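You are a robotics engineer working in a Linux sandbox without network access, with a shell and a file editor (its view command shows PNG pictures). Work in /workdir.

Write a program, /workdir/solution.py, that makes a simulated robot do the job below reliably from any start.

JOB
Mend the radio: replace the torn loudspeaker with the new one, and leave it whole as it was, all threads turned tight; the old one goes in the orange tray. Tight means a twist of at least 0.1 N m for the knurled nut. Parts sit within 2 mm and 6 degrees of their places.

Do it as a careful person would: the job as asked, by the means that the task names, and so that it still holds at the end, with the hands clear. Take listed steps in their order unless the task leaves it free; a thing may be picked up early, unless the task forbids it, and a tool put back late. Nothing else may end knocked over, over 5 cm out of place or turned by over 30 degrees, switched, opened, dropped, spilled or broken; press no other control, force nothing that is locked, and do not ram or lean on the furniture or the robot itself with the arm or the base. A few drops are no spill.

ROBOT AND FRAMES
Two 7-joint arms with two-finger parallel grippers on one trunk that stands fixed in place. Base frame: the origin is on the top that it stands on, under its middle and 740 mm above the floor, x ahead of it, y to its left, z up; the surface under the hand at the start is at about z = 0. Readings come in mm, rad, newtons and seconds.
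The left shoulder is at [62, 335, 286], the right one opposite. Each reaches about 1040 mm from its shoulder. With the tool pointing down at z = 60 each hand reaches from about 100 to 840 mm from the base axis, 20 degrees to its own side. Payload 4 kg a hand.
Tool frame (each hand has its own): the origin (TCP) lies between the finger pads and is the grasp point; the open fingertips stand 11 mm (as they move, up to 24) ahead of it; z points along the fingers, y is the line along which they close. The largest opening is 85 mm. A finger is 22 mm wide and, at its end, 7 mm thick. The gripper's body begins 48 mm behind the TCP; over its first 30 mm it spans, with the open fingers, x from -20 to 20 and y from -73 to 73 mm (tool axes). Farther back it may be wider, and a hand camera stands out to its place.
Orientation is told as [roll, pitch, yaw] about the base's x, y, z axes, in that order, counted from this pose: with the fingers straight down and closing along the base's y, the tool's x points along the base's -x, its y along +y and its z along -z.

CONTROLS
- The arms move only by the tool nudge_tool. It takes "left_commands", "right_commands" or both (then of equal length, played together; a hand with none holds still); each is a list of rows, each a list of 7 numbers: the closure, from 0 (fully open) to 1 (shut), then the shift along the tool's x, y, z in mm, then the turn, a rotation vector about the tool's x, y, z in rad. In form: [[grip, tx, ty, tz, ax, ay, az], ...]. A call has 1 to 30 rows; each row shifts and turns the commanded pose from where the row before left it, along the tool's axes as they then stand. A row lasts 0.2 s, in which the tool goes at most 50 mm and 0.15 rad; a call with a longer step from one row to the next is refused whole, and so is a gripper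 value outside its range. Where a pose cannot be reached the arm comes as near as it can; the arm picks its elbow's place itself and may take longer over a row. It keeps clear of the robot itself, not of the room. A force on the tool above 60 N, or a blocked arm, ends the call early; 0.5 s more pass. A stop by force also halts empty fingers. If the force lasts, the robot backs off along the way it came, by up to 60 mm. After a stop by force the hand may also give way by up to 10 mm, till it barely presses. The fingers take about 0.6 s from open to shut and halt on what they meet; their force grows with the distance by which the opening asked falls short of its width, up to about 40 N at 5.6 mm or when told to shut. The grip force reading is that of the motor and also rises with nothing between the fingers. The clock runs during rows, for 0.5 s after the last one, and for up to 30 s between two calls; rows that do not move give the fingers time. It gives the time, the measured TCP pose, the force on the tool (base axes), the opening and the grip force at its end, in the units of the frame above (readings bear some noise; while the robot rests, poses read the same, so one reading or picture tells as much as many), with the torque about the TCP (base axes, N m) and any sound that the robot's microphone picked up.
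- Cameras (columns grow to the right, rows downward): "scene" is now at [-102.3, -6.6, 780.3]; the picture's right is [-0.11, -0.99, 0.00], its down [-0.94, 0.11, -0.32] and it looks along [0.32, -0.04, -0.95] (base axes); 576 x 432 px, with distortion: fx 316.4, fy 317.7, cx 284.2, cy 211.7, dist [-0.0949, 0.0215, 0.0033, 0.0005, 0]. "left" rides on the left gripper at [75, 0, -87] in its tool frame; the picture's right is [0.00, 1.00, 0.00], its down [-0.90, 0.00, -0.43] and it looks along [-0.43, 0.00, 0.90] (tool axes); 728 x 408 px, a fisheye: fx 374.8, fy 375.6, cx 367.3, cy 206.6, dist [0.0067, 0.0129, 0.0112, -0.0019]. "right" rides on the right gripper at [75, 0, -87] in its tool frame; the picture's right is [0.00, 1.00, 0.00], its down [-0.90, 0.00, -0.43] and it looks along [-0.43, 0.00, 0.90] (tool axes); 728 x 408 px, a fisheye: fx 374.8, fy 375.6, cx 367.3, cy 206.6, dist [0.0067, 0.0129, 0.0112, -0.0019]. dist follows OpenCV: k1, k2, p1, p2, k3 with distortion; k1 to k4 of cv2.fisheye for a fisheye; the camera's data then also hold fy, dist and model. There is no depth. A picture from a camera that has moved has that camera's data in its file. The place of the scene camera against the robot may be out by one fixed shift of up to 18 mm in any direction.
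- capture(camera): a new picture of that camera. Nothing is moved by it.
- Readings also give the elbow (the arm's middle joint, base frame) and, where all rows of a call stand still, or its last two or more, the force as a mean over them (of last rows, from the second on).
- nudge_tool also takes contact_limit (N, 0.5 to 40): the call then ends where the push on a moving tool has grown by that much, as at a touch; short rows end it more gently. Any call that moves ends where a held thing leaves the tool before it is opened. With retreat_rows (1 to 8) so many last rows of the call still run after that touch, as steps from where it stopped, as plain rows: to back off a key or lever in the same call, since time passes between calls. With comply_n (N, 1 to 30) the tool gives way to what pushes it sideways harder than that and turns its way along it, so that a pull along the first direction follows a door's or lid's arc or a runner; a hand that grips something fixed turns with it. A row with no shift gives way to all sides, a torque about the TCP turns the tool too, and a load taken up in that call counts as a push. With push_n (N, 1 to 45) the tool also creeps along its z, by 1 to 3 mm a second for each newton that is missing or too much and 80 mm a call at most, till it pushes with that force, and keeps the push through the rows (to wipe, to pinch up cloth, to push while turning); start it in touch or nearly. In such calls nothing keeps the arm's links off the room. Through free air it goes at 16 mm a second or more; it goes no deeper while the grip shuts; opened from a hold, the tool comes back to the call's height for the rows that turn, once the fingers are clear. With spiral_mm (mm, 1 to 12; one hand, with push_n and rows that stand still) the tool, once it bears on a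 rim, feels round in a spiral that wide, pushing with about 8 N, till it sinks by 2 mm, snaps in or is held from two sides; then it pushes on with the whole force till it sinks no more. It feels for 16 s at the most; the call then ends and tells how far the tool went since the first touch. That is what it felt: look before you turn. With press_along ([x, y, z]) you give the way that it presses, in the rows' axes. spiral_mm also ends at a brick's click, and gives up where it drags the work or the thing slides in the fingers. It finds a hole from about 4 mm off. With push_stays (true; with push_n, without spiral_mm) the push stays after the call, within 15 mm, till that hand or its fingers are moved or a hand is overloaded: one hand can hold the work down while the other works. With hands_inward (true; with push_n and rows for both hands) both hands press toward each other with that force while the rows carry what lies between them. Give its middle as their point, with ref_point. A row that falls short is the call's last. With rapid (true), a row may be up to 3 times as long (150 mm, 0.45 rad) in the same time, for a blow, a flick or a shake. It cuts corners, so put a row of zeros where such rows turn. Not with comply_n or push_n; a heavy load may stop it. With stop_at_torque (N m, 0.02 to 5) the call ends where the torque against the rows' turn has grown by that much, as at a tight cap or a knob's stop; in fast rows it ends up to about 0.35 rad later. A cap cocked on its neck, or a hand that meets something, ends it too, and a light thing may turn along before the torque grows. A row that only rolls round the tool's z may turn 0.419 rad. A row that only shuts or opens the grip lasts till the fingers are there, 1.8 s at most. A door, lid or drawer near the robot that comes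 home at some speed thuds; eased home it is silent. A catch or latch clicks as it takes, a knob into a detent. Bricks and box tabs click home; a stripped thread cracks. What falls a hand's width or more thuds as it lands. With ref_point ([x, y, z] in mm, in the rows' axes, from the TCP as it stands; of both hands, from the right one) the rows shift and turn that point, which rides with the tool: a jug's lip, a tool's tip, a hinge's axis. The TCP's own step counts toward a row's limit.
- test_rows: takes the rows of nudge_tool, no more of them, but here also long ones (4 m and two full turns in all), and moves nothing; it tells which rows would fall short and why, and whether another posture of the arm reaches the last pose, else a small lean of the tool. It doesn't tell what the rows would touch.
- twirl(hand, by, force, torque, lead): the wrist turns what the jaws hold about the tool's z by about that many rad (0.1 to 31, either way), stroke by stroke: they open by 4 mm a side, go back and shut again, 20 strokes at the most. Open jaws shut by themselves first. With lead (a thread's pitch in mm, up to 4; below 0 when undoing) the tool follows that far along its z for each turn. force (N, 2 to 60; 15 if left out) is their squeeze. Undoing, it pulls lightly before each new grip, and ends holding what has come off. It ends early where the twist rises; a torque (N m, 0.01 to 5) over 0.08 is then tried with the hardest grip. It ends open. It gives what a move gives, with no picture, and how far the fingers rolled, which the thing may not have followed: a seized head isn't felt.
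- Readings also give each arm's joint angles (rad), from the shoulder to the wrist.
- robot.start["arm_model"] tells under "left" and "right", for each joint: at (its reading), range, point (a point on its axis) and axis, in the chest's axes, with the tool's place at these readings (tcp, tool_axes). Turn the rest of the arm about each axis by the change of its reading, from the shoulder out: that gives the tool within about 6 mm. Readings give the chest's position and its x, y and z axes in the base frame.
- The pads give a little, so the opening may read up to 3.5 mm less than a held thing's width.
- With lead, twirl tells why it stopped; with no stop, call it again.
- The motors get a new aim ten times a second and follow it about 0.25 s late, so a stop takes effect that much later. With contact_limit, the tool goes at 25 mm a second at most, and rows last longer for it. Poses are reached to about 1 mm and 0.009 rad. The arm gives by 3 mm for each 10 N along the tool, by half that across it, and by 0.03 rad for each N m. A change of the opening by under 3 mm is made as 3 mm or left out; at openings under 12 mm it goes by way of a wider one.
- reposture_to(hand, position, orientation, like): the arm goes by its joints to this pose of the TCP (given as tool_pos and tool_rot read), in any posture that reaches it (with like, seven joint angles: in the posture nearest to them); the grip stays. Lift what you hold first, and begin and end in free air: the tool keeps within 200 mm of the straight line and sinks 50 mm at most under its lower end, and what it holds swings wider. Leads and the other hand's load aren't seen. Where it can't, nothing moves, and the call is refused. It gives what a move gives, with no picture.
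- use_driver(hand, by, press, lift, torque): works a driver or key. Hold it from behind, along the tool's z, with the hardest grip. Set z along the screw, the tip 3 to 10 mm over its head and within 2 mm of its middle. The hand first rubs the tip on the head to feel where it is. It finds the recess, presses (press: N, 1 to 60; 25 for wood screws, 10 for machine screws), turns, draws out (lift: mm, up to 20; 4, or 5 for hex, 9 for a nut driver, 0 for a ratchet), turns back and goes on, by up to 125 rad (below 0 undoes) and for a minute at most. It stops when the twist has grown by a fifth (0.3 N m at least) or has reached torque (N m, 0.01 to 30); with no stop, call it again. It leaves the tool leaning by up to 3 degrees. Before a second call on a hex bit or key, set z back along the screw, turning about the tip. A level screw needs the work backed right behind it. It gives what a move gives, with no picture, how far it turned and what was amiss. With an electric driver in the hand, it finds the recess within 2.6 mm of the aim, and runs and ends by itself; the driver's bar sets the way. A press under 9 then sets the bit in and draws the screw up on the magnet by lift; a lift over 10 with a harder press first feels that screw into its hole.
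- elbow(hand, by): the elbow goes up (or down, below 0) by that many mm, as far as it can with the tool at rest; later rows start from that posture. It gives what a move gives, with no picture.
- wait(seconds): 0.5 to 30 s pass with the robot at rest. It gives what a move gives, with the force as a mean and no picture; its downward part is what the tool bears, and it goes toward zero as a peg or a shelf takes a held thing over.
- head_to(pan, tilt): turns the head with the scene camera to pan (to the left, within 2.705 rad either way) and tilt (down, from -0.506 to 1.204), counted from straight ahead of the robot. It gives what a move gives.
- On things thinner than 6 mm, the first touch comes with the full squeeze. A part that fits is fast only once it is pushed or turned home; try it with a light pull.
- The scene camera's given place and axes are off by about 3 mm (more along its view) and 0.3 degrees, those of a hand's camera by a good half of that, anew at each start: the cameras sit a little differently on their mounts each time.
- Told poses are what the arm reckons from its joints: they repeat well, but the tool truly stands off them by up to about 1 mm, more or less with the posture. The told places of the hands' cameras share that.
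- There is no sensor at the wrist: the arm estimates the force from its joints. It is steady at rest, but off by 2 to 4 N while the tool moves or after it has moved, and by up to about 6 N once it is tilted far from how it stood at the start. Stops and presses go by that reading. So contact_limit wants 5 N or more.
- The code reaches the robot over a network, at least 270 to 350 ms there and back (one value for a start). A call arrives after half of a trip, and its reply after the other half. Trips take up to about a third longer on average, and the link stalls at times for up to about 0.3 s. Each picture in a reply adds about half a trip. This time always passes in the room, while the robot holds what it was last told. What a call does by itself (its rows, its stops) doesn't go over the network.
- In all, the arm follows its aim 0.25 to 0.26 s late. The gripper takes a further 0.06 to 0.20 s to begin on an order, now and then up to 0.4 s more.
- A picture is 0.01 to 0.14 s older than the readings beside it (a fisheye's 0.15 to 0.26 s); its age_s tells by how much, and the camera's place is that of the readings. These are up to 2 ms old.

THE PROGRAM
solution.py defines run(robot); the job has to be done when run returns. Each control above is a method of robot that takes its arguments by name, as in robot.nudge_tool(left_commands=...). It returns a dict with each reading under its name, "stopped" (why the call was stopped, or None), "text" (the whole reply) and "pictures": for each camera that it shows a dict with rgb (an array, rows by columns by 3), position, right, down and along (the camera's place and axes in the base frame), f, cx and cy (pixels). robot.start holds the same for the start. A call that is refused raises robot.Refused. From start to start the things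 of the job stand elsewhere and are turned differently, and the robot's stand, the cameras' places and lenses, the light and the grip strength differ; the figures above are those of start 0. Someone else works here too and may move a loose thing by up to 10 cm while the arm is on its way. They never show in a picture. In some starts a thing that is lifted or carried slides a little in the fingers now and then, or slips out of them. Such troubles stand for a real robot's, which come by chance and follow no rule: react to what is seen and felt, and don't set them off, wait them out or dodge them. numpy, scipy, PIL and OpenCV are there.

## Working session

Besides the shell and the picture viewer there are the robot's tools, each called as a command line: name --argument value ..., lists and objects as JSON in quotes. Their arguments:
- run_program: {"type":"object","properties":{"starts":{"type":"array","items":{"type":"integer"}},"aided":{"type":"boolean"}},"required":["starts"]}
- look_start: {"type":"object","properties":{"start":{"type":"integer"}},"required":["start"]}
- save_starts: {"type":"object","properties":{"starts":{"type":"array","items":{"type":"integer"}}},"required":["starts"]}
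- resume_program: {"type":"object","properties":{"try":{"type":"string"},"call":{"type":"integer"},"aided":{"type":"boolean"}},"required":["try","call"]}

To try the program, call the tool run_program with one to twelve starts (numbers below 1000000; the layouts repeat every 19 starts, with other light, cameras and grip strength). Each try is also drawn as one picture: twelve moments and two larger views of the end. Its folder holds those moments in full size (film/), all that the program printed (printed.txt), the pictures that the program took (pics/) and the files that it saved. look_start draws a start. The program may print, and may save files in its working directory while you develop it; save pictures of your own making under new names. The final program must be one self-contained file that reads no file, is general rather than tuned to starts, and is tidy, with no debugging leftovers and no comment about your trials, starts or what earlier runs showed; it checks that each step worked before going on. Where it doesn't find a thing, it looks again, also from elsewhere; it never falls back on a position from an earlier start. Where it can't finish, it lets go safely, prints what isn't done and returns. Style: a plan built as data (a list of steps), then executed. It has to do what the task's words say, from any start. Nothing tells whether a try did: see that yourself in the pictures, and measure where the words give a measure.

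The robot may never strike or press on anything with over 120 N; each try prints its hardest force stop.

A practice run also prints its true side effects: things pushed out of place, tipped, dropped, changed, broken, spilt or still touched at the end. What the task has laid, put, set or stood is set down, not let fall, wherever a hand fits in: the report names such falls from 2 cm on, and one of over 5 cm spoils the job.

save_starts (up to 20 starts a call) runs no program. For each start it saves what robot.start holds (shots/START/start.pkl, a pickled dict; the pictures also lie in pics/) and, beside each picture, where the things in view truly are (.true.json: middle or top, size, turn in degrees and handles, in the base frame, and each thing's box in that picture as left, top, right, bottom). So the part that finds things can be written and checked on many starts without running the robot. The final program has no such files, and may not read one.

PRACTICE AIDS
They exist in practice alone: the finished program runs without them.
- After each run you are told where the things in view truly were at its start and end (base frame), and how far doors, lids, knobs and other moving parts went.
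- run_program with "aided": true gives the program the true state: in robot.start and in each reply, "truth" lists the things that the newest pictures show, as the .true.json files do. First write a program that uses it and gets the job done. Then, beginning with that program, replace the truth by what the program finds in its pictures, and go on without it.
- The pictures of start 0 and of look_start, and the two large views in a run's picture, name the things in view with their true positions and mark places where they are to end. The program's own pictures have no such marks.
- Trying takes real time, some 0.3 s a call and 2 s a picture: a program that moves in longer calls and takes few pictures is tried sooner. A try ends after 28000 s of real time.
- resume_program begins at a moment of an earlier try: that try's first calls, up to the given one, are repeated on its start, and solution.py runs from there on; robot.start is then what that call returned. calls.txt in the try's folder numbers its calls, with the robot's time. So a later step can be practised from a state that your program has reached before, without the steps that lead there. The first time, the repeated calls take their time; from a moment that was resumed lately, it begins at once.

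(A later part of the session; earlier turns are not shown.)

View /tmp/m.png

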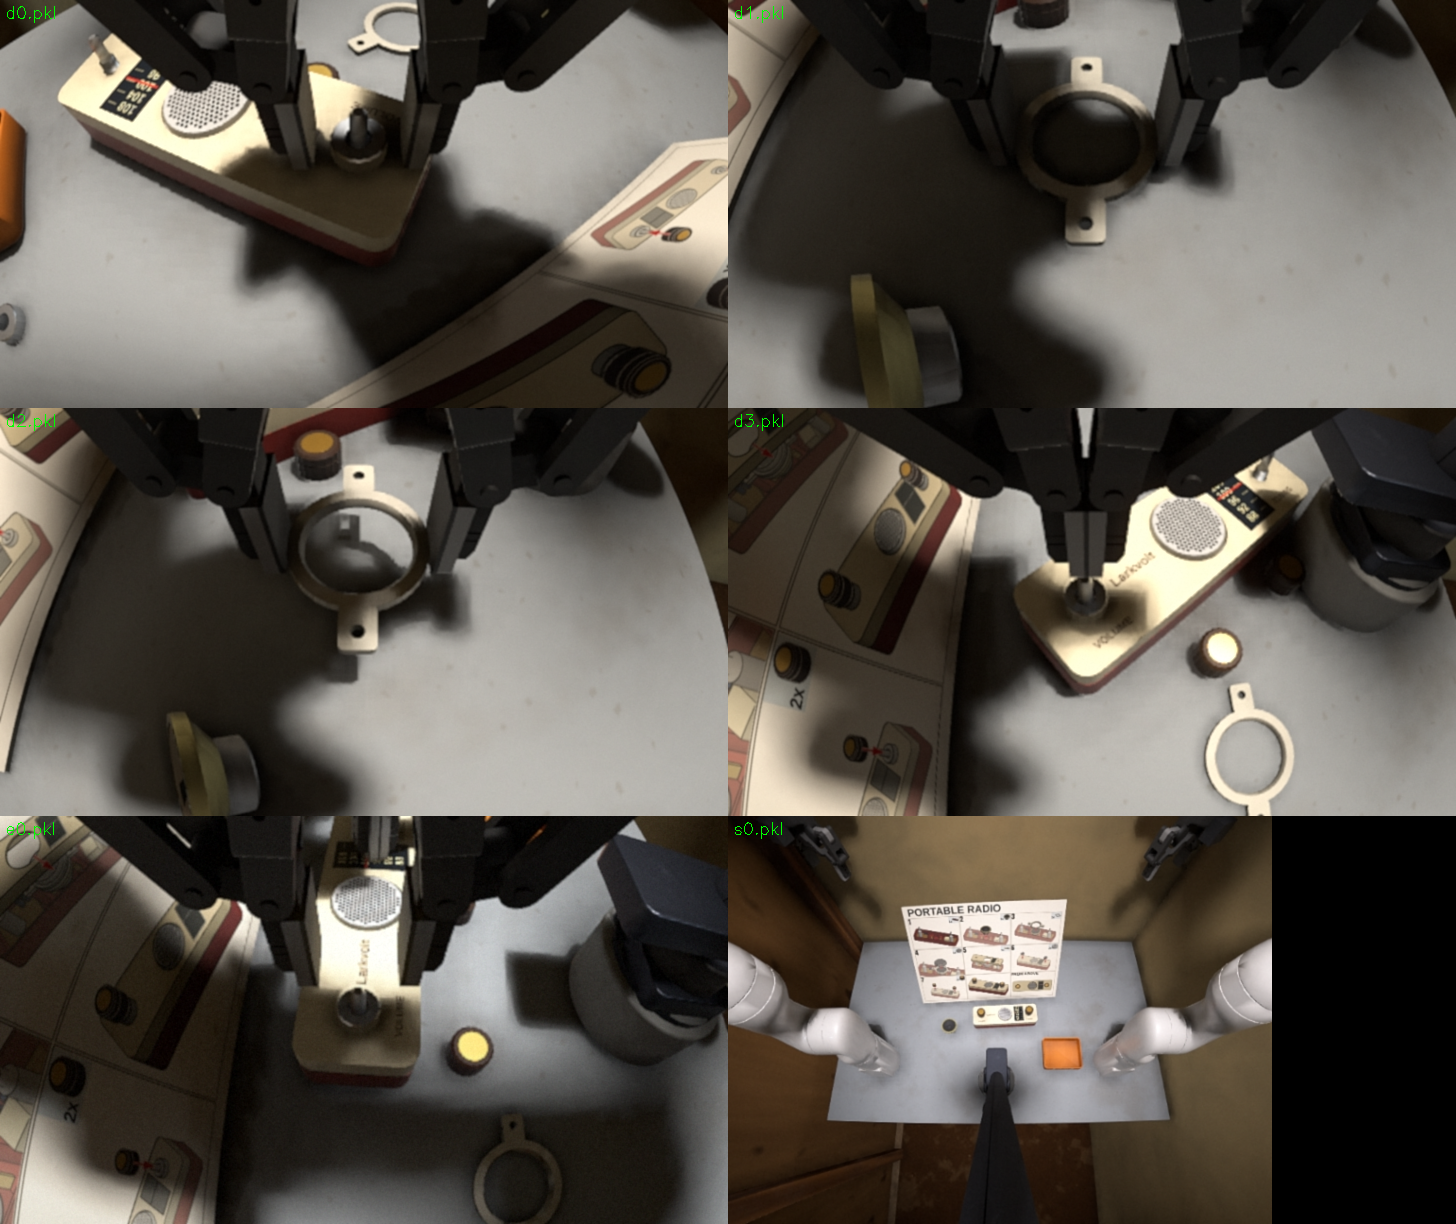

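```bash
cd /workdir; for n in 007 008 009; do echo "--- $n"; grep -v "^ *T leaflet" runs/${n}_start0/printed.txt | cut -c1-230 | grep -v "orange tray\|new loud\|speaker grille" | head -42; done
```

```text
--- 007
both left t 3.3 pos [229.8, 100.2, 329.6] rot [-0.23  0.11 89.78] F [-0.7, -0.7, 0.1] M [0.13, -0.02, -0.09] w 85.1 gf 0.1 q [ 0.56 -0.04 -0.35  1.83 -0.01  1.35  0.67] e [ 45. 346. 706.]
both right t 3.3 pos [229.6, -149.8, 300.1] rot [  0.     0.11 -90.13] F [-1.3, 0.6, 0.0] M [0.18, -0.12, -0.09] w 85.1 gf 0.0 q [ 0.06 -0.14 -0.64  1.98 -0.09  1.28  0.91] e [  -4. -340.  702.]
both left t 6.7 pos [169.6, 120.3, 200.5] rot [  0.23  -0.29 130.18] F [-1.6, -0.2, -0.3] M [-0.06, -0.19, 0.02] w 85.1 gf 0.0 q [ 0.6  -0.01 -0.47  2.25 -0.01  0.9  -0.2 ] e [ 59. 338. 707.]
both right t 6.7 pos [229.8, -149.7, 299.8] rot [   0.29   -0.29 -170.  ] F [-0.1, -0.3, -0.2] M [0.19, 0.04, 0.01] w 85.1 gf 0.0 q [-0.2  -0.17 -0.84  1.97 -0.13  1.29 -0.42] e [ -15. -322.  700.]
move left t 9.6 pos [169.8, 99.5, 299.8] rot [ 44.92   0.23 149.89] F [-1.8, -1.6, -1.7] M [-0.18, 0.03, -0.05] w 85.1 gf 0.1 q [ 0.26 -0.07  0.07  2.28 -0.75  1.33  0.68] e [ 31. 343. 705.]
move left t 13.0 pos [200.0, 59.9, 329.6] rot [ 0.23 49.68 90.3 ] F [-1.0, 1.1, -0.8] M [-0.26, 0.14, 0.0] w 85.1 gf 0.0 q [ 0.49 -0.32  0.17  2.41 -0.97  0.99  1.79] e [-54. 397. 685.]
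move left t 17.1 pos [200.7, 98.7, 149.5] rot [   0.      0.   -179.79] F [0.2, -1.0, -0.7] M [0.01, 0.06, 0.03] w 85.1 gf 0.1 q [-1.1  -0.55 -1.65  2.25 -0.69  0.96 -0.13] e [-53. 135. 641.]
test left (0, 0, 150) 20 left hand would fall short: row 17, 18, 19, 20 (row 17: the arm would meet the robot's body; short by 10.0 mm and 0.0 rad; no clear posture reaches the last pose from here; it does with the tool turned by 
test left (0, 0, 60) 20 left hand would fall short: row 16, 17, 18, 19, 20 (row 16: the arm would meet the robot's body; short by 12.0 mm and 0.0 rad; no clear posture reaches the last pose from here)
test left (-60, 0, 100) 20 left hand would fall short: row 14, 15, 16, 17, 18, 19, 20 (row 14: the arm would meet the robot's body; short by 14.0 mm and 0.0 rad; no clear posture reaches the last pose from here; it does with the t
test left (0, 100, 150) 20 every row is in reach
test left (0, 0, 300) 20 left hand would fall short: row 20 (row 20: the arm would meet the robot's body; short by 3.0 mm and 0.0 rad; no clear posture reaches the last pose from here; it does with the tool turned by [-0.262, 0.0,
test left (230, -150, 300) 20 left hand would fall short: row 13, 14, 15, 16, 17, 18, 19, 20 (row 13: the arm would meet the other arm; short by 7.0 mm and 0.0 rad; no clear posture reaches the last pose from here; it does with th
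test right (0, 0, 150) 20 right hand would fall short: row 18, 19, 20 (row 18: the arm would meet the robot's body; short by 11.0 mm and 0.0 rad; no clear posture reaches the last pose from here; it does with the tool turned by [-
test right (0, 100, 100) 20 every row is in reach
test right (0, 220, 40) 20 right hand would fall short: row 9, 10, 11, 12, 13, 14, 15, 16, 17, 18, 19, 20 (row 9: the arm would meet the other arm; short by 15.0 mm and 0.0 rad; no clear posture reaches the last pose from here; it
test right (35, 232, 60) 20 right hand would fall short: row 9, 10, 11, 12, 13, 14, 15, 16, 17, 18, 19, 20 (row 9: the arm would meet the other arm; short by 23.0 mm and 0.0 rad; no clear posture reaches the last pose from here; i
test right (167, 300, 40) 20 right hand would fall short: row 8, 9, 10, 11, 12, 13, 14, 15, 16, 17, 18, 19, 20 (row 8: the arm would meet the other arm; short by 20.0 mm and 0.0 rad; another posture of the arm reaches the last pos
test right (200, 100, 150) 20 right hand would fall short: row 14, 15, 16, 17, 18, 19, 20 (row 14: the arm would meet the other arm; short by 15.0 mm and 0.0 rad; no clear posture reaches the last pose from here; it does with the 
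--- 008
both left t 3.5 pos [219.6, 100.1, 279.3] rot [ -0.11   0.   110.01] F [-0.9, 0.5, -0.5] M [-0.06, -0.1, -0.05] w 42.5 gf 0.1 q [ 0.62 -0.02 -0.33  1.97 -0.01  1.19  0.27] e [ 55. 341. 706.]
both right t 3.5 pos [229.6, -149.9, 259.0] rot [   0.17    0.   -110.29] F [-1.6, 1.2, -0.9] M [0.05, -0.2, -0.07] w 0.0 gf 32.1 q [ 0.1  -0.09 -0.64  2.09 -0.06  1.12  0.5 ] e [  19. -341.  705.]
both left t 7.3 pos [190.5, 44.9, 129.5] rot [  -0.23   -0.11 -139.8 ] F [-0.6, -1.2, 0.9] M [0.09, -0.08, 0.09] w 42.5 gf 0.1 q [ 0.98  0.3  -0.18  2.19  0.09  0.66 -1.93] e [134. 228. 687.]
both right t 7.3 pos [204.2, -109.2, 130.7] rot [  0.11  -0.23 140.2 ] F [-0.6, -0.1, 0.6] M [0.25, -0.04, 0.18] w 0.0 gf 32.3 q [ 0.53  0.25 -0.53  2.32  0.21  0.62 -1.92] e [ 149. -285.  695.]
both left t 9.1 pos [191.7, 44.9, 120.1] rot [   0.23   -0.11 -105.14] F [-0.4, -0.2, -0.9] M [0.07, -0.11, 0.03] w 42.5 gf 0.0 q [ 1.12  0.32 -0.02  2.21  0.02  0.62 -2.46] e [122. 215. 686.]
both right t 9.1 pos [198.1, -95.7, 129.6] rot [ -2.18  -7.68 105.08] F [-0.3, -1.1, -0.5] M [0.37, -0.05, 0.02] w 0.0 gf 32.2 q [ 0.56  0.19 -0.43  2.4   0.01  0.45 -2.3 ] e [ 127. -295.  700.]
test right (197, -60, 120) 20 every row is in reach
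test right (197, -40, 120) 20 every row is in reach
test right (197, -20, 120) 20 every row is in reach
test right (197, 0, 120) 20 every row is in reach
move right t 11.9 pos [197.5, -51.1, 100.2] rot [ -2.23  -7.62 105.08] F [-1.1, -0.2, -0.2] M [0.21, -0.18, 0.01] w 0.0 gf 32.2 q [ 0.74  0.34 -0.37  2.34  0.17  0.36 -2.55] e [ 166. -241.  683.]
move right t 12.9 pos [196.5, -53.1, 64.4] rot [ -2.06  -7.68 105.02] F [-0.8, -0.6, -0.3] M [0.08, 0.06, -0.03] w 0.0 gf 32.2 q [ 0.83  0.44 -0.26  2.39  0.23  0.2  -2.6 ] e [ 184. -201.  667.]
move left t 14.2 pos [190.2, 45.1, 73.7] rot [   0.17   -0.11 -105.2 ] F [-0.1, 0.4, -0.1] M [-0.15, 0.06, 0.04] w 42.5 gf 0.1 q [ 1.13  0.44 -0.01  2.26  0.02  0.44 -2.46] e [141. 171. 667.]
jaw left t 15.6 pos [190.1, 45.1, 74.2] rot [   0.29   -0.11 -105.2 ] F [-1.4, 0.1, -0.2] M [-0.13, -0.09, 0.03] w 24.4 gf 39.8 q [ 1.13  0.43 -0.01  2.26  0.02  0.44 -2.46] e [140. 172. 668.]
press right t 17.5 pos [196.8, -51.7, 62.0] rot [ -2.41  -7.91 105.08] F [-2.2, -6.7, 25.9] M [0.09, 0.09, 0.11] w 0.0 gf 29.5 q [ 0.85  0.45 -0.25  2.4   0.23  0.18 -2.6 ] e [ 184. -198.  666.]
      T radio case [194.0, -25.0, 29.0] [190.0, 58.0, 58.0] -87.0 0 [0.0, 58.0]
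pull left t 19.1 pos [191.0, 45.2, 76.2] rot [   0.17   -0.11 -105.2 ] F [-2.7, -0.1, 0.7] M [0.01, -0.11, -0.14] w 24.4 gf 40.0 q [ 1.12  0.43 -0.02  2.26  0.02  0.45 -2.46] e [140. 174. 668.]
      ['heard: pop']
[-1.8, -6.0, 25.4] [197.0, -51.3, 62.0]
      T radio case [194.0, -25.0, 29.0] [190.0, 58.0, 58.0] -87.0 0 [0.0, 58.0]
      T radio knob [191.0, 45.0, 58.0] [24.0, 24.0, 16.0] -87.0 0 [50.0, 66.0]
      T radio knob [198.0, -94.0, 56.0] [24.0, 24.0, 16.0] -87.0 0 [48.0, 64.0]
pull left t 20.8 pos [191.1, 45.1, 78.2] rot [   0.17   -0.11 -105.2 ] F [-0.9, 0.3, -1.6] M [-0.08, -0.11, -0.13] w 24.4 gf 39.9 q [ 1.13  0.42 -0.01  2.26  0.02  0.46 -2.46] e [139. 176. 669.]
[-1.7, -5.9, 25.4] [197.0, -51.2, 62.0]
      T radio case [195.0, -24.0, 29.0] [190.0, 58.0, 58.0] -87.0 0 [0.0, 58.0]
      T radio knob [191.0, 45.0, 60.0] [24.0, 24.0, 16.0] -87.0 0 [52.0, 69.0]
      T radio knob [198.0, -94.0, 56.0] [24.0, 24.0, 16.0] -87.0 0 [48.0, 64.0]
pull left t 22.4 pos [191.0, 45.5, 80.2] rot [   0.17   -0.11 -105.2 ] F [0.2, 0.8, -1.6] M [-0.13, -0.02, -0.15] w 24.4 gf 40.2 q [ 1.13  0.42 -0.01  2.26  0.02  0.46 -2.46] e [138. 178. 670.]
[-1.6, -5.6, 25.2] [197.0, -51.1, 62.0]
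      T radio case [195.0, -24.0, 29.0] [190.0, 58.0, 58.0] -87.0 0 [0.0, 58.0]
      T radio knob [191.0, 45.0, 62.0] [24.0, 24.0, 16.0] -87.0 0 [54.0, 70.0]
      T radio knob [198.0, -94.0, 56.0] [24.0, 24.0, 16.0] -87.0 0 [48.0, 64.0]
pull left t 24.1 pos [191.0, 45.5, 82.1] rot [   0.17   -0.11 -105.2 ] F [0.3, 0.7, -2.4] M [-0.2, 0.06, -0.19] w 24.4 gf 39.9 q [ 1.13  0.41 -0.01  2.25  0.02  0.47 -2.46] e [137. 180. 671.]
[-1.7, -5.3, 25.1] [197.0, -51.0, 62.0]
      T radio case [195.0, -24.0, 29.0] [190.0, 58.0, 58.0] -87.0 0 [0.0, 58.0]
      T radio knob [191.0, 45.0, 64.0] [24.0, 24.0, 16.0] -87.0 0 [56.0, 72.0]
      T radio knob [198.0, -94.0, 56.0] [24.0, 24.0, 16.0] -87.0 0 [48.0, 64.0]
pull left t 25.7 pos [190.8, 45.5, 84.4] rot [   0.17   -0.11 -105.2 ] F [0.9, 0.1, -3.3] M [-0.06, 0.07, -0.16] w 24.4 gf 39.4 q [ 1.13  0.41 -0.01  2.25  0.02  0.48 -2.46] e [136. 182. 672.]
[-1.5, -5.2, 25.0] [197.0, -50.9, 62.0]
      T radio case [195.0, -24.0, 29.0] [190.0, 58.0, 58.0] -87.0 0 [0.0, 58.0]
      T radio knob [191.0, 45.0, 66.0] [24.0, 24.0, 16.0] -87.0 0 [58.0, 75.0]
      T radio knob [198.0, -94.0, 56.0] [24.0, 24.0, 16.0] -87.0 0 [48.0, 64.0]
--- 009
move right t 36.7 pos [197.6, -90.6, 121.9] rot [ -2.41  -7.68 105.08] F [-1.6, -0.4, 0.6] M [-0.03, -0.22, -0.13] w 0.0 gf 32.0 q [ 0.56  0.22 -0.47  2.41  0.07  0.41 -2.38] e [ 140. -288.  697.]
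move left t 39.4 pos [124.6, 49.7, 110.1] rot [  -0.11    0.   -169.77] F [-0.6, -0.1, -0.9] M [0.06, -0.01, 0.0] w 24.4 gf 40.2 q [ 1.09  0.32 -0.31  2.29  0.18  0.56 -1.71] e [126. 217. 686.]
move left t 40.7 pos [125.7, 50.4, 35.4] rot [   0.     -0.11 -170.11] F [-0.7, 0.3, -0.5] M [-0.11, -0.11, 0.02] w 24.4 gf 39.8 q [ 1.22  0.53 -0.15  2.37  0.31  0.26 -1.82] e [139. 132. 648.]
move left t 42.9 pos [125.4, 49.4, 26.1] rot [   0.     -0.11 -170.11] F [0.8, -0.3, -0.3] M [0.02, 0.17, 0.15] w 24.4 gf 40.4 q [ 1.24  0.56 -0.13  2.37  0.31  0.22 -1.83] e [139. 120. 642.]
      ["stopped in row 7 (left hand): the force on the tool changed by as much as was asked; the commanded pose now lies on the row's line, as far along as the tool got"]
      T radio knob [125.0, 49.0, 8.0] [24.0, 24.0, 16.0] -152.0 0 [0.0, 17.0]
      T radio knob [199.0, -93.0, 56.0] [24.0, 24.0, 16.0] -87.0 0 [48.0, 64.0]
jaw left t 44.3 pos [125.4, 49.3, 26.1] rot [   0.     -0.11 -170.11] F [0.8, -0.6, -1.0] M [0.02, 0.18, 0.15] w 45.1 gf 0.1 q [ 1.24  0.56 -0.13  2.37  0.31  0.22 -1.83] e [139. 120. 642.]
      T radio knob [125.0, 49.0, 8.0] [24.0, 24.0, 16.0] -152.0 0 [0.0, 16.0]
      T radio knob [199.0, -93.0, 56.0] [24.0, 24.0, 16.0] -87.0 0 [48.0, 64.0]
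move left t 45.8 pos [124.5, 50.9, 130.6] rot [   0.17    0.   -170.23] F [0.7, -0.1, -2.4] M [-0.2, 0.12, -0.27] w 45.1 gf 0.0 q [ 1.07  0.26 -0.32  2.26  0.14  0.63 -1.67] e [116. 239. 693.]
both left t 48.2 pos [191.0, 11.5, 119.4] rot [   0.23   -0.29 -110.07] F [-4.6, 1.9, -0.9] M [-0.35, -0.37, -0.3] w 0.0 gf 32.0 q [ 1.16  0.37 -0.02  2.12  0.01  0.65 -2.4 ] e [125. 193. 678.]
both right t 48.2 pos [200.2, -94.9, 119.3] rot [  0.11  -0.17 109.49] F [2.7, -2.4, -0.9] M [0.06, 0.17, 0.03] w 42.5 gf 0.0 q [ 0.68  0.28 -0.41  2.31  0.2   0.58 -2.48] e [ 152. -263.  691.]
both left t 49.7 pos [194.0, 15.6, 62.4] rot [   0.17   -0.4  -109.72] F [-2.4, 2.6, 2.1] M [-0.51, -0.28, -0.12] w 0.0 gf 32.1 q [ 1.16  0.5  -0.01  2.19  0.    0.44 -2.39] e [146. 147. 655.]
both right t 49.7 pos [198.3, -92.9, 73.5] rot [  0.23  -0.11 110.18] F [1.3, -3.9, -1.4] M [0.41, -0.03, 0.07] w 42.5 gf 0.0 q [ 0.79  0.41 -0.31  2.37  0.32  0.4  -2.59] e [ 182. -216.  672.]
jaw right t 51.6 pos [198.0, -93.3, 73.6] rot [  0.11   0.   110.29] F [1.7, -4.4, 0.7] M [0.46, -0.08, 0.03] w 24.4 gf 39.9 q [ 0.79  0.41 -0.31  2.37  0.32  0.4  -2.59] e [ 181. -215.  672.]
press left t 53.1 pos [194.6, 15.6, 59.5] rot [   0.34   -0.34 -109.66] F [-2.5, 6.6, 12.2] M [-0.68, -0.27, 0.06] w 0.0 gf 29.8 q [ 1.16  0.51 -0.    2.19  0.    0.43 -2.39] e [146. 144. 653.]
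      T radio case [194.0, -24.0, 29.0] [190.0, 58.0, 58.0] -87.0 0 [0.0, 58.0]
pull right t 54.5 pos [197.9, -93.1, 74.8] rot [ -0.11  -0.23 110.52] F [-1.1, -2.6, -0.2] M [0.57, -0.21, 0.11] w 24.4 gf 40.0 q [ 0.79  0.41 -0.31  2.37  0.32  0.4  -2.59] e [ 180. -217.  673.]
      ['heard: pop']
[-2.5, 2.6, 11.7]
pull right t 56.0 pos [198.0, -93.3, 75.1] rot [  0.    -0.11 110.41] F [0.6, -6.1, 0.8] M [0.62, 0.04, -0.1] w 24.4 gf 39.9 q [ 0.79  0.41 -0.32  2.37  0.32  0.4  -2.59] e [ 180. -217.  673.]
[-2.4, 6.7, 15.3]
pull right t 57.4 pos [197.9, -93.7, 76.0] rot [ -0.11   0.   110.52] F [1.5, -6.4, 0.5] M [0.62, 0.14, 0.04] w 24.4 gf 40.2 q [ 0.79  0.4  -0.32  2.37  0.32  0.41 -2.59] e [ 179. -218.  674.]
[-2.9, 6.4, 17.7]
pull right t 59.0 pos [198.0, -93.1, 77.0] rot [ -0.23  -0.29 110.58] F [-1.5, -6.4, -1.3] M [0.66, -0.2, 0.18] w 24.4 gf 39.9 q [ 0.78  0.4  -0.32  2.37  0.31  0.4  -2.58] e [ 179. -220.  674.]
[-3.1, 6.8, 15.4]
move right t 60.2 pos [198.1, -90.7, 125.7] rot [  0.     0.23 110.58] F [-1.0, -0.4, -1.4] M [0.18, -0.03, 0.02] w 24.4 gf 39.9 q [ 0.7   0.27 -0.41  2.29  0.19  0.61 -2.47] e [ 147. -264.  692.]
      T radio case [195.0, -24.0, 29.0] [190.0, 58.0, 58.0] -87.0 0 [0.0, 58.0]
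      T radio knob [125.0, 49.0, 8.0] [24.0, 24.0, 16.0] -152.0 0 [0.0, 16.0]
      T radio knob [199.0, -91.0, 108.0] [24.0, 24.0, 16.0] -86.0 1 [100.0, 117.0]
move left t 62.9 pos [190.3, 46.9, 123.7] rot [  0.23  -0.11 179.91] F [-1.6, -0.2, -3.0] M [-0.11, -0.22, -0.16] w 38.1 gf 0.1 q [ 0.82  0.33 -0.38  2.2   0.2   0.64 -1.35] e [157. 234. 684.]
move right t 65.5 pos [125.4, -59.5, 109.9] rot [  0.     0.11 179.79] F [0.4, 0.1, -0.7] M [0.19, 0.0, -0.08] w 24.4 gf 39.3 q [ 0.77  0.38 -0.71  2.3   0.44  0.59 -1.82] e [ 173. -231.  679.]
move right t 66.8 pos [127.4, -55.8, 45.1] rot [ -2.12   2.01 179.51] F [2.0, 0.2, 23.2] M [1.08, -0.97, 0.01] w 24.4 gf 40.3 q [ 1.1   0.51 -0.33  2.41  0.75  0.27 -2.13] e [ 156. -152.  655.]
move right t 68.3 pos [127.6, -54.7, 43.3] rot [ -2.52   2.41 179.68] F [-1.9, 0.0, 1.2] M [0.15, -0.37, 0.05] w 24.4 gf 39.7 q [ 1.14  0.51 -0.29  2.42  0.77  0.25 -2.14] e [ 150. -148.  654.]
      ["stopped in row 4 (right hand): the force on the tool changed by as much as was asked (hand on the other arm); the commanded pose now lies on the row's line, as far along as the tool got"]
jaw right t 69.6 pos [127.5, -54.7, 43.4] rot [ -2.52   2.41 179.62] F [-0.9, -0.7, -0.5] M [0.18, -0.17, 0.03] w 45.1 gf 0.1 q [ 1.14  0.51 -0.29  2.42  0.77  0.25 -2.14] e [ 150. -148.  654.]
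      T radio knob [125.0, 49.0, 8.0] [24.0, 24.0, 16.0] -152.0 0 [0.0, 16.0]
      T radio knob [128.0, -55.0, 8.0] [24.0, 24.0, 16.0] -15.0 0 [0.0, 16.0]
move right t 71.1 pos [125.0, -60.0, 129.4] rot [ -2.58   2.46 179.62] F [-1.4, 0.6, 0.2] M [0.09, -0.11, -0.06] w 45.1 gf 0.0 q [ 0.79  0.27 -0.68  2.33  0.38  0.59 -1.77] e [ 141. -257.  692.]
move right t 74.0 pos [260.1, -280.0, 329.9] rot [ -2.92   2.35 179.62] F [-1.0, -0.2, -1.4] M [0.14, -0.12, 0.08] w 45.1 gf 0.0 q [ 0.18 -0.29  0.    2.02 -0.04  1.36 -0.17] e [ -56. -357.  689.]
move left t 76.3 pos [191.2, 46.9, 130.3] rot [  0.    -0.11 130.12] F [-0.1, -0.3, -1.8] M [0.04, -0.02, -0.1] w 38.1 gf 0.1 q [ 0.64  0.36 -0.62  2.18  0.32  0.69 -0.61] e [180. 248. 681.]
```

```bash
cd /workdir; cat runs/019_start0/printed.txt | cut -c1-170 | head -50; echo; cat runs/017_start0/printed.txt | cut -c1-250 | tail -22
```

```text
up t 628.4 [184.2, 44.2, 99.2] [   0.     0.7 -122.4] F [-1.2, -0.5, -0.9] Mz -0.06 w 27.9 None []
touch t 635.8 [185.5, -69.8, 60.6] [ -1.7  -4.5 110.3] F [-0.4, 0.2, 0.6] Mz 0.1 w 0.0 stopped in row 7 (right hand): the force on the tool changed by as much as was aske
press t 636.8 [185.5, -69.7, 60.2] [ -1.7  -4.5 110.3] F [-1.2, -0.6, 11.4] Mz 0.1 w 0.0 None []
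at t 644.5 [185.1, 44.5, 62.6] [ -0.1   0.1 -85.1] F [-0.9, 0.8, -0.6] Mz 0.0 w 27.5 None []
        | nut [185, 46] y102 t0 z[36, 44] | case [186, -24] y-89 t0 z[0, 58]
pre 648.1 62.7 yaw -85.0 Fz -0.1 11.7 Mz 0.0 w 28.4 rel 131.0 case -89.0 []
shut 650.1 62.7 yaw -85.2 Fz 0.2 13.2 Mz 0.0 w 19.6 rel 131.0 case -89.0 []
more 651.8 62.8 yaw -93.7 Fz -2.1 13.2 Mz 0.01 w 19.1 rel 127.0 case -89.0 []
more 653.5 62.8 yaw -102.1 Fz 0.8 13.1 Mz 0.05 w 19.1 rel 120.0 case -89.0 []
more 655.1 62.8 yaw -110.6 Fz -1.7 13.1 Mz 0.14 w 19.1 rel 111.0 case -89.0 []
more 656.8 62.8 yaw -119.3 Fz -0.6 13.1 Mz -0.06 w 18.7 rel 103.0 case -89.0 []
more 658.4 62.7 yaw -127.9 Fz -0.2 13.0 Mz -0.02 w 18.7 rel 95.0 case -89.0 []
more 660.1 62.7 yaw -136.5 Fz 0.4 13.0 Mz -0.06 w 18.7 rel 87.0 case -89.0 []
more 661.7 62.7 yaw -145.0 Fz -1.1 13.0 Mz 0.01 w 18.7 rel 79.0 case -89.0 []
more 663.4 62.7 yaw -153.7 Fz -0.7 13.0 Mz -0.06 w 18.7 rel 70.0 case -89.0 []
more 665.0 62.7 yaw -162.3 Fz 0.9 12.9 Mz 0.09 w 18.7 rel 62.0 case -89.0 []
more 666.7 62.6 yaw -170.7 Fz -1.1 12.8 Mz 0.04 w 18.7 rel 54.0 case -89.0 []
open 668.3 62.7 yaw -171.2 Fz -1.2 12.8 Mz -0.08 w 27.9 rel 54.0 case -89.0 []
shut 672.1 62.8 yaw -85.0 Fz -0.1 12.8 Mz 0.04 w 19.1 rel 54.0 case -89.0 []
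more 673.7 62.8 yaw -93.5 Fz -0.1 12.7 Mz 0.03 w 19.1 rel 46.0 case -89.0 []
more 675.4 62.8 yaw -102.1 Fz 0.5 12.7 Mz 0.12 w 19.1 rel 37.0 case -89.0 []
more 677.0 62.8 yaw -110.7 Fz 1.7 12.7 Mz 0.13 w 19.1 rel 28.0 case -89.0 []
more 678.6 62.7 yaw -119.1 Fz -0.9 12.7 Mz -0.01 w 19.1 rel 20.0 case -89.0 []
more 680.3 62.7 yaw -127.9 Fz 0.2 12.6 Mz 0.26 w 19.1 rel 11.0 case -89.0 []
more 682.0 62.7 yaw -136.3 Fz -0.3 12.6 Mz 0.18 w 19.6 rel 6.0 case -89.0 []
more 683.6 62.7 yaw -145.0 Fz 0.6 12.5 Mz 0.1 w 20.0 rel 6.0 case -90.0 []
more 685.3 62.6 yaw -153.5 Fz 0.5 12.5 Mz 0.05 w 20.5 rel 5.0 case -90.0 []
more 686.9 62.6 yaw -162.4 Fz -2.2 12.5 Mz -0.06 w 20.0 rel 5.0 case -90.0 []
more 688.6 62.6 yaw -171.4 Fz -0.6 12.5 Mz -0.06 w 19.1 rel 5.0 case -90.0 []
open 690.2 62.6 yaw -171.1 Fz -1.2 12.5 Mz 0.07 w 27.9 rel 5.0 case -90.0 []
shut 693.7 62.4 yaw -85.2 Fz -1.6 12.5 Mz 0.02 w 18.7 rel 4.0 case -89.0 []
more 695.4 62.4 yaw -93.5 Fz 0.6 12.5 Mz 0.02 w 19.1 rel 359.0 case -89.0 []
more 697.0 62.3 yaw -102.1 Fz 0.8 12.5 Mz 0.17 w 19.6 rel 354.0 case -89.0 []
more 698.6 62.0 yaw -110.6 Fz -0.4 12.6 Mz 0.22 w 20.0 rel 353.0 case -89.0 []
more 700.3 62.0 yaw -119.2 Fz -1.3 12.5 Mz 0.1 w 20.5 rel 352.0 case -89.0 []
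more 702.0 61.9 yaw -127.9 Fz 0.4 12.5 Mz 0.09 w 20.0 rel 352.0 case -89.0 []
more 703.6 61.9 yaw -136.8 Fz -0.3 12.5 Mz -0.08 w 19.6 rel 352.0 case -89.0 []
more 705.2 61.9 yaw -145.0 Fz -1.2 12.5 Mz 0.08 w 19.1 rel 351.0 case -89.0 []
more 706.9 61.9 yaw -153.5 Fz -1.2 12.5 Mz 0.14 w 19.6 rel 350.0 case -90.0 []
more 708.5 61.8 yaw -162.2 Fz 1.3 12.4 Mz 0.29 w 20.5 rel 349.0 case -90.0 []
more 710.9 61.7 yaw -171.0 Fz 0.5 12.5 Mz 0.09 w 20.5 rel 349.0 case -90.0 []
open 713.4 62.4 yaw -171.0 Fz -0.6 12.6 Mz -0.01 w 27.9 rel 349.0 case -90.0 []

more 619.7 [185.8, 46.4, 60.0] yaw -108.8 Fz 24.8 Mz 0.16 w 18.7 nut 115.0 36.0 case -89.0 []
more 621.6 [186.0, 46.5, 60.0] yaw -113.1 Fz 24.0 Mz 0.14 w 18.7 nut 111.0 36.0 case -89.0 []
more 623.4 [186.1, 46.5, 59.9] yaw -117.9 Fz 23.9 Mz 0.21 w 18.7 nut 107.0 36.0 case -89.0 []
more 625.2 [186.2, 46.5, 59.9] yaw -122.3 Fz 26.1 Mz 0.16 w 18.7 nut 102.0 36.0 case -89.0 []
open 627.1 [186.1, 46.5, 59.8] yaw -122.4 Fz -1.0 Mz 0.06 w 27.9 nut 102.0 36.0 case -89.0 []
shut t 635.6 [125.5, 47.7, 25.7] [  -0.1    0.1 -151.8] F [-0.9, 0.6, -0.9] Mz 0.12 w 23.5 None []
        | knob [126, 48] y-152 t0 z[0, 16]
above t 639.3 [185.2, 45.9, 99.6] [ -0.2  -0.1 -88. ] F [-2.0, 0.3, -1.0] Mz -0.1 w 23.5 None []
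        | knob [185, 46] y-88 t0 z[74, 90] | nut [185, 46] y102 t0 z[36, 44] | case [186, -24] y-89 t0 z[0, 58]
on t 643.5 [185.4, 45.7, 74.8] [ -0.2  -0.2 -88.1] F [-0.7, 0.3, 0.6] Mz 0.17 w 23.5 stopped in row 14 (right hand): the force on the tool changed by as much as was asked; the []
        | knob [185, 46] y-88 t0 z[49, 65] | nut [185, 46] y102 t0 z[36, 44] | case [186, -24] y-89 t0 z[0, 58]
push 10 t 645.5 [185.5, 45.9, 74.6] [ -0.1   0.  -88.1] F [-1.1, -0.5, 9.0] Mz 0.17 w 23.5 None []
        | knob [186, 47] y-88 t0 z[49, 65] | nut [185, 46] y102 t0 z[36, 44] | case [186, -24] y-89 t0 z[0, 58]
[]
push 20 t 647.6 [185.6, 46.0, 73.3] [ -0.1  -0.1 -88.1] F [-1.8, -4.8, 20.7] Mz 0.18 w 23.5 None ['heard: snap']
        | knob [185, 47] y-88 t0 z[48, 64] | nut [185, 47] y102 t0 z[36, 44] | case [186, -23] y-89 t0 z[0, 58]
['heard: snap']
push 30 t 649.7 [185.6, 46.2, 73.2] [  0.    0.1 -88.1] F [-2.5, -5.8, 29.3] Mz 0.18 w 23.5 None []
        | knob [185, 47] y-88 t0 z[48, 64] | nut [185, 47] y102 t0 z[36, 44] | case [186, -23] y-89 t0 z[0, 58]
[]
pull t 651.5 [185.2, 45.7, 74.0] [ -0.1   0.  -88.2] F [-0.6, 0.1, -3.8] Mz 0.15 w 23.5 None []
        | knob [185, 46] y-88 t0 z[48, 65] | nut [185, 46] y102 t0 z[37, 45] | case [186, -24] y-89 t0 z[0, 59]
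```

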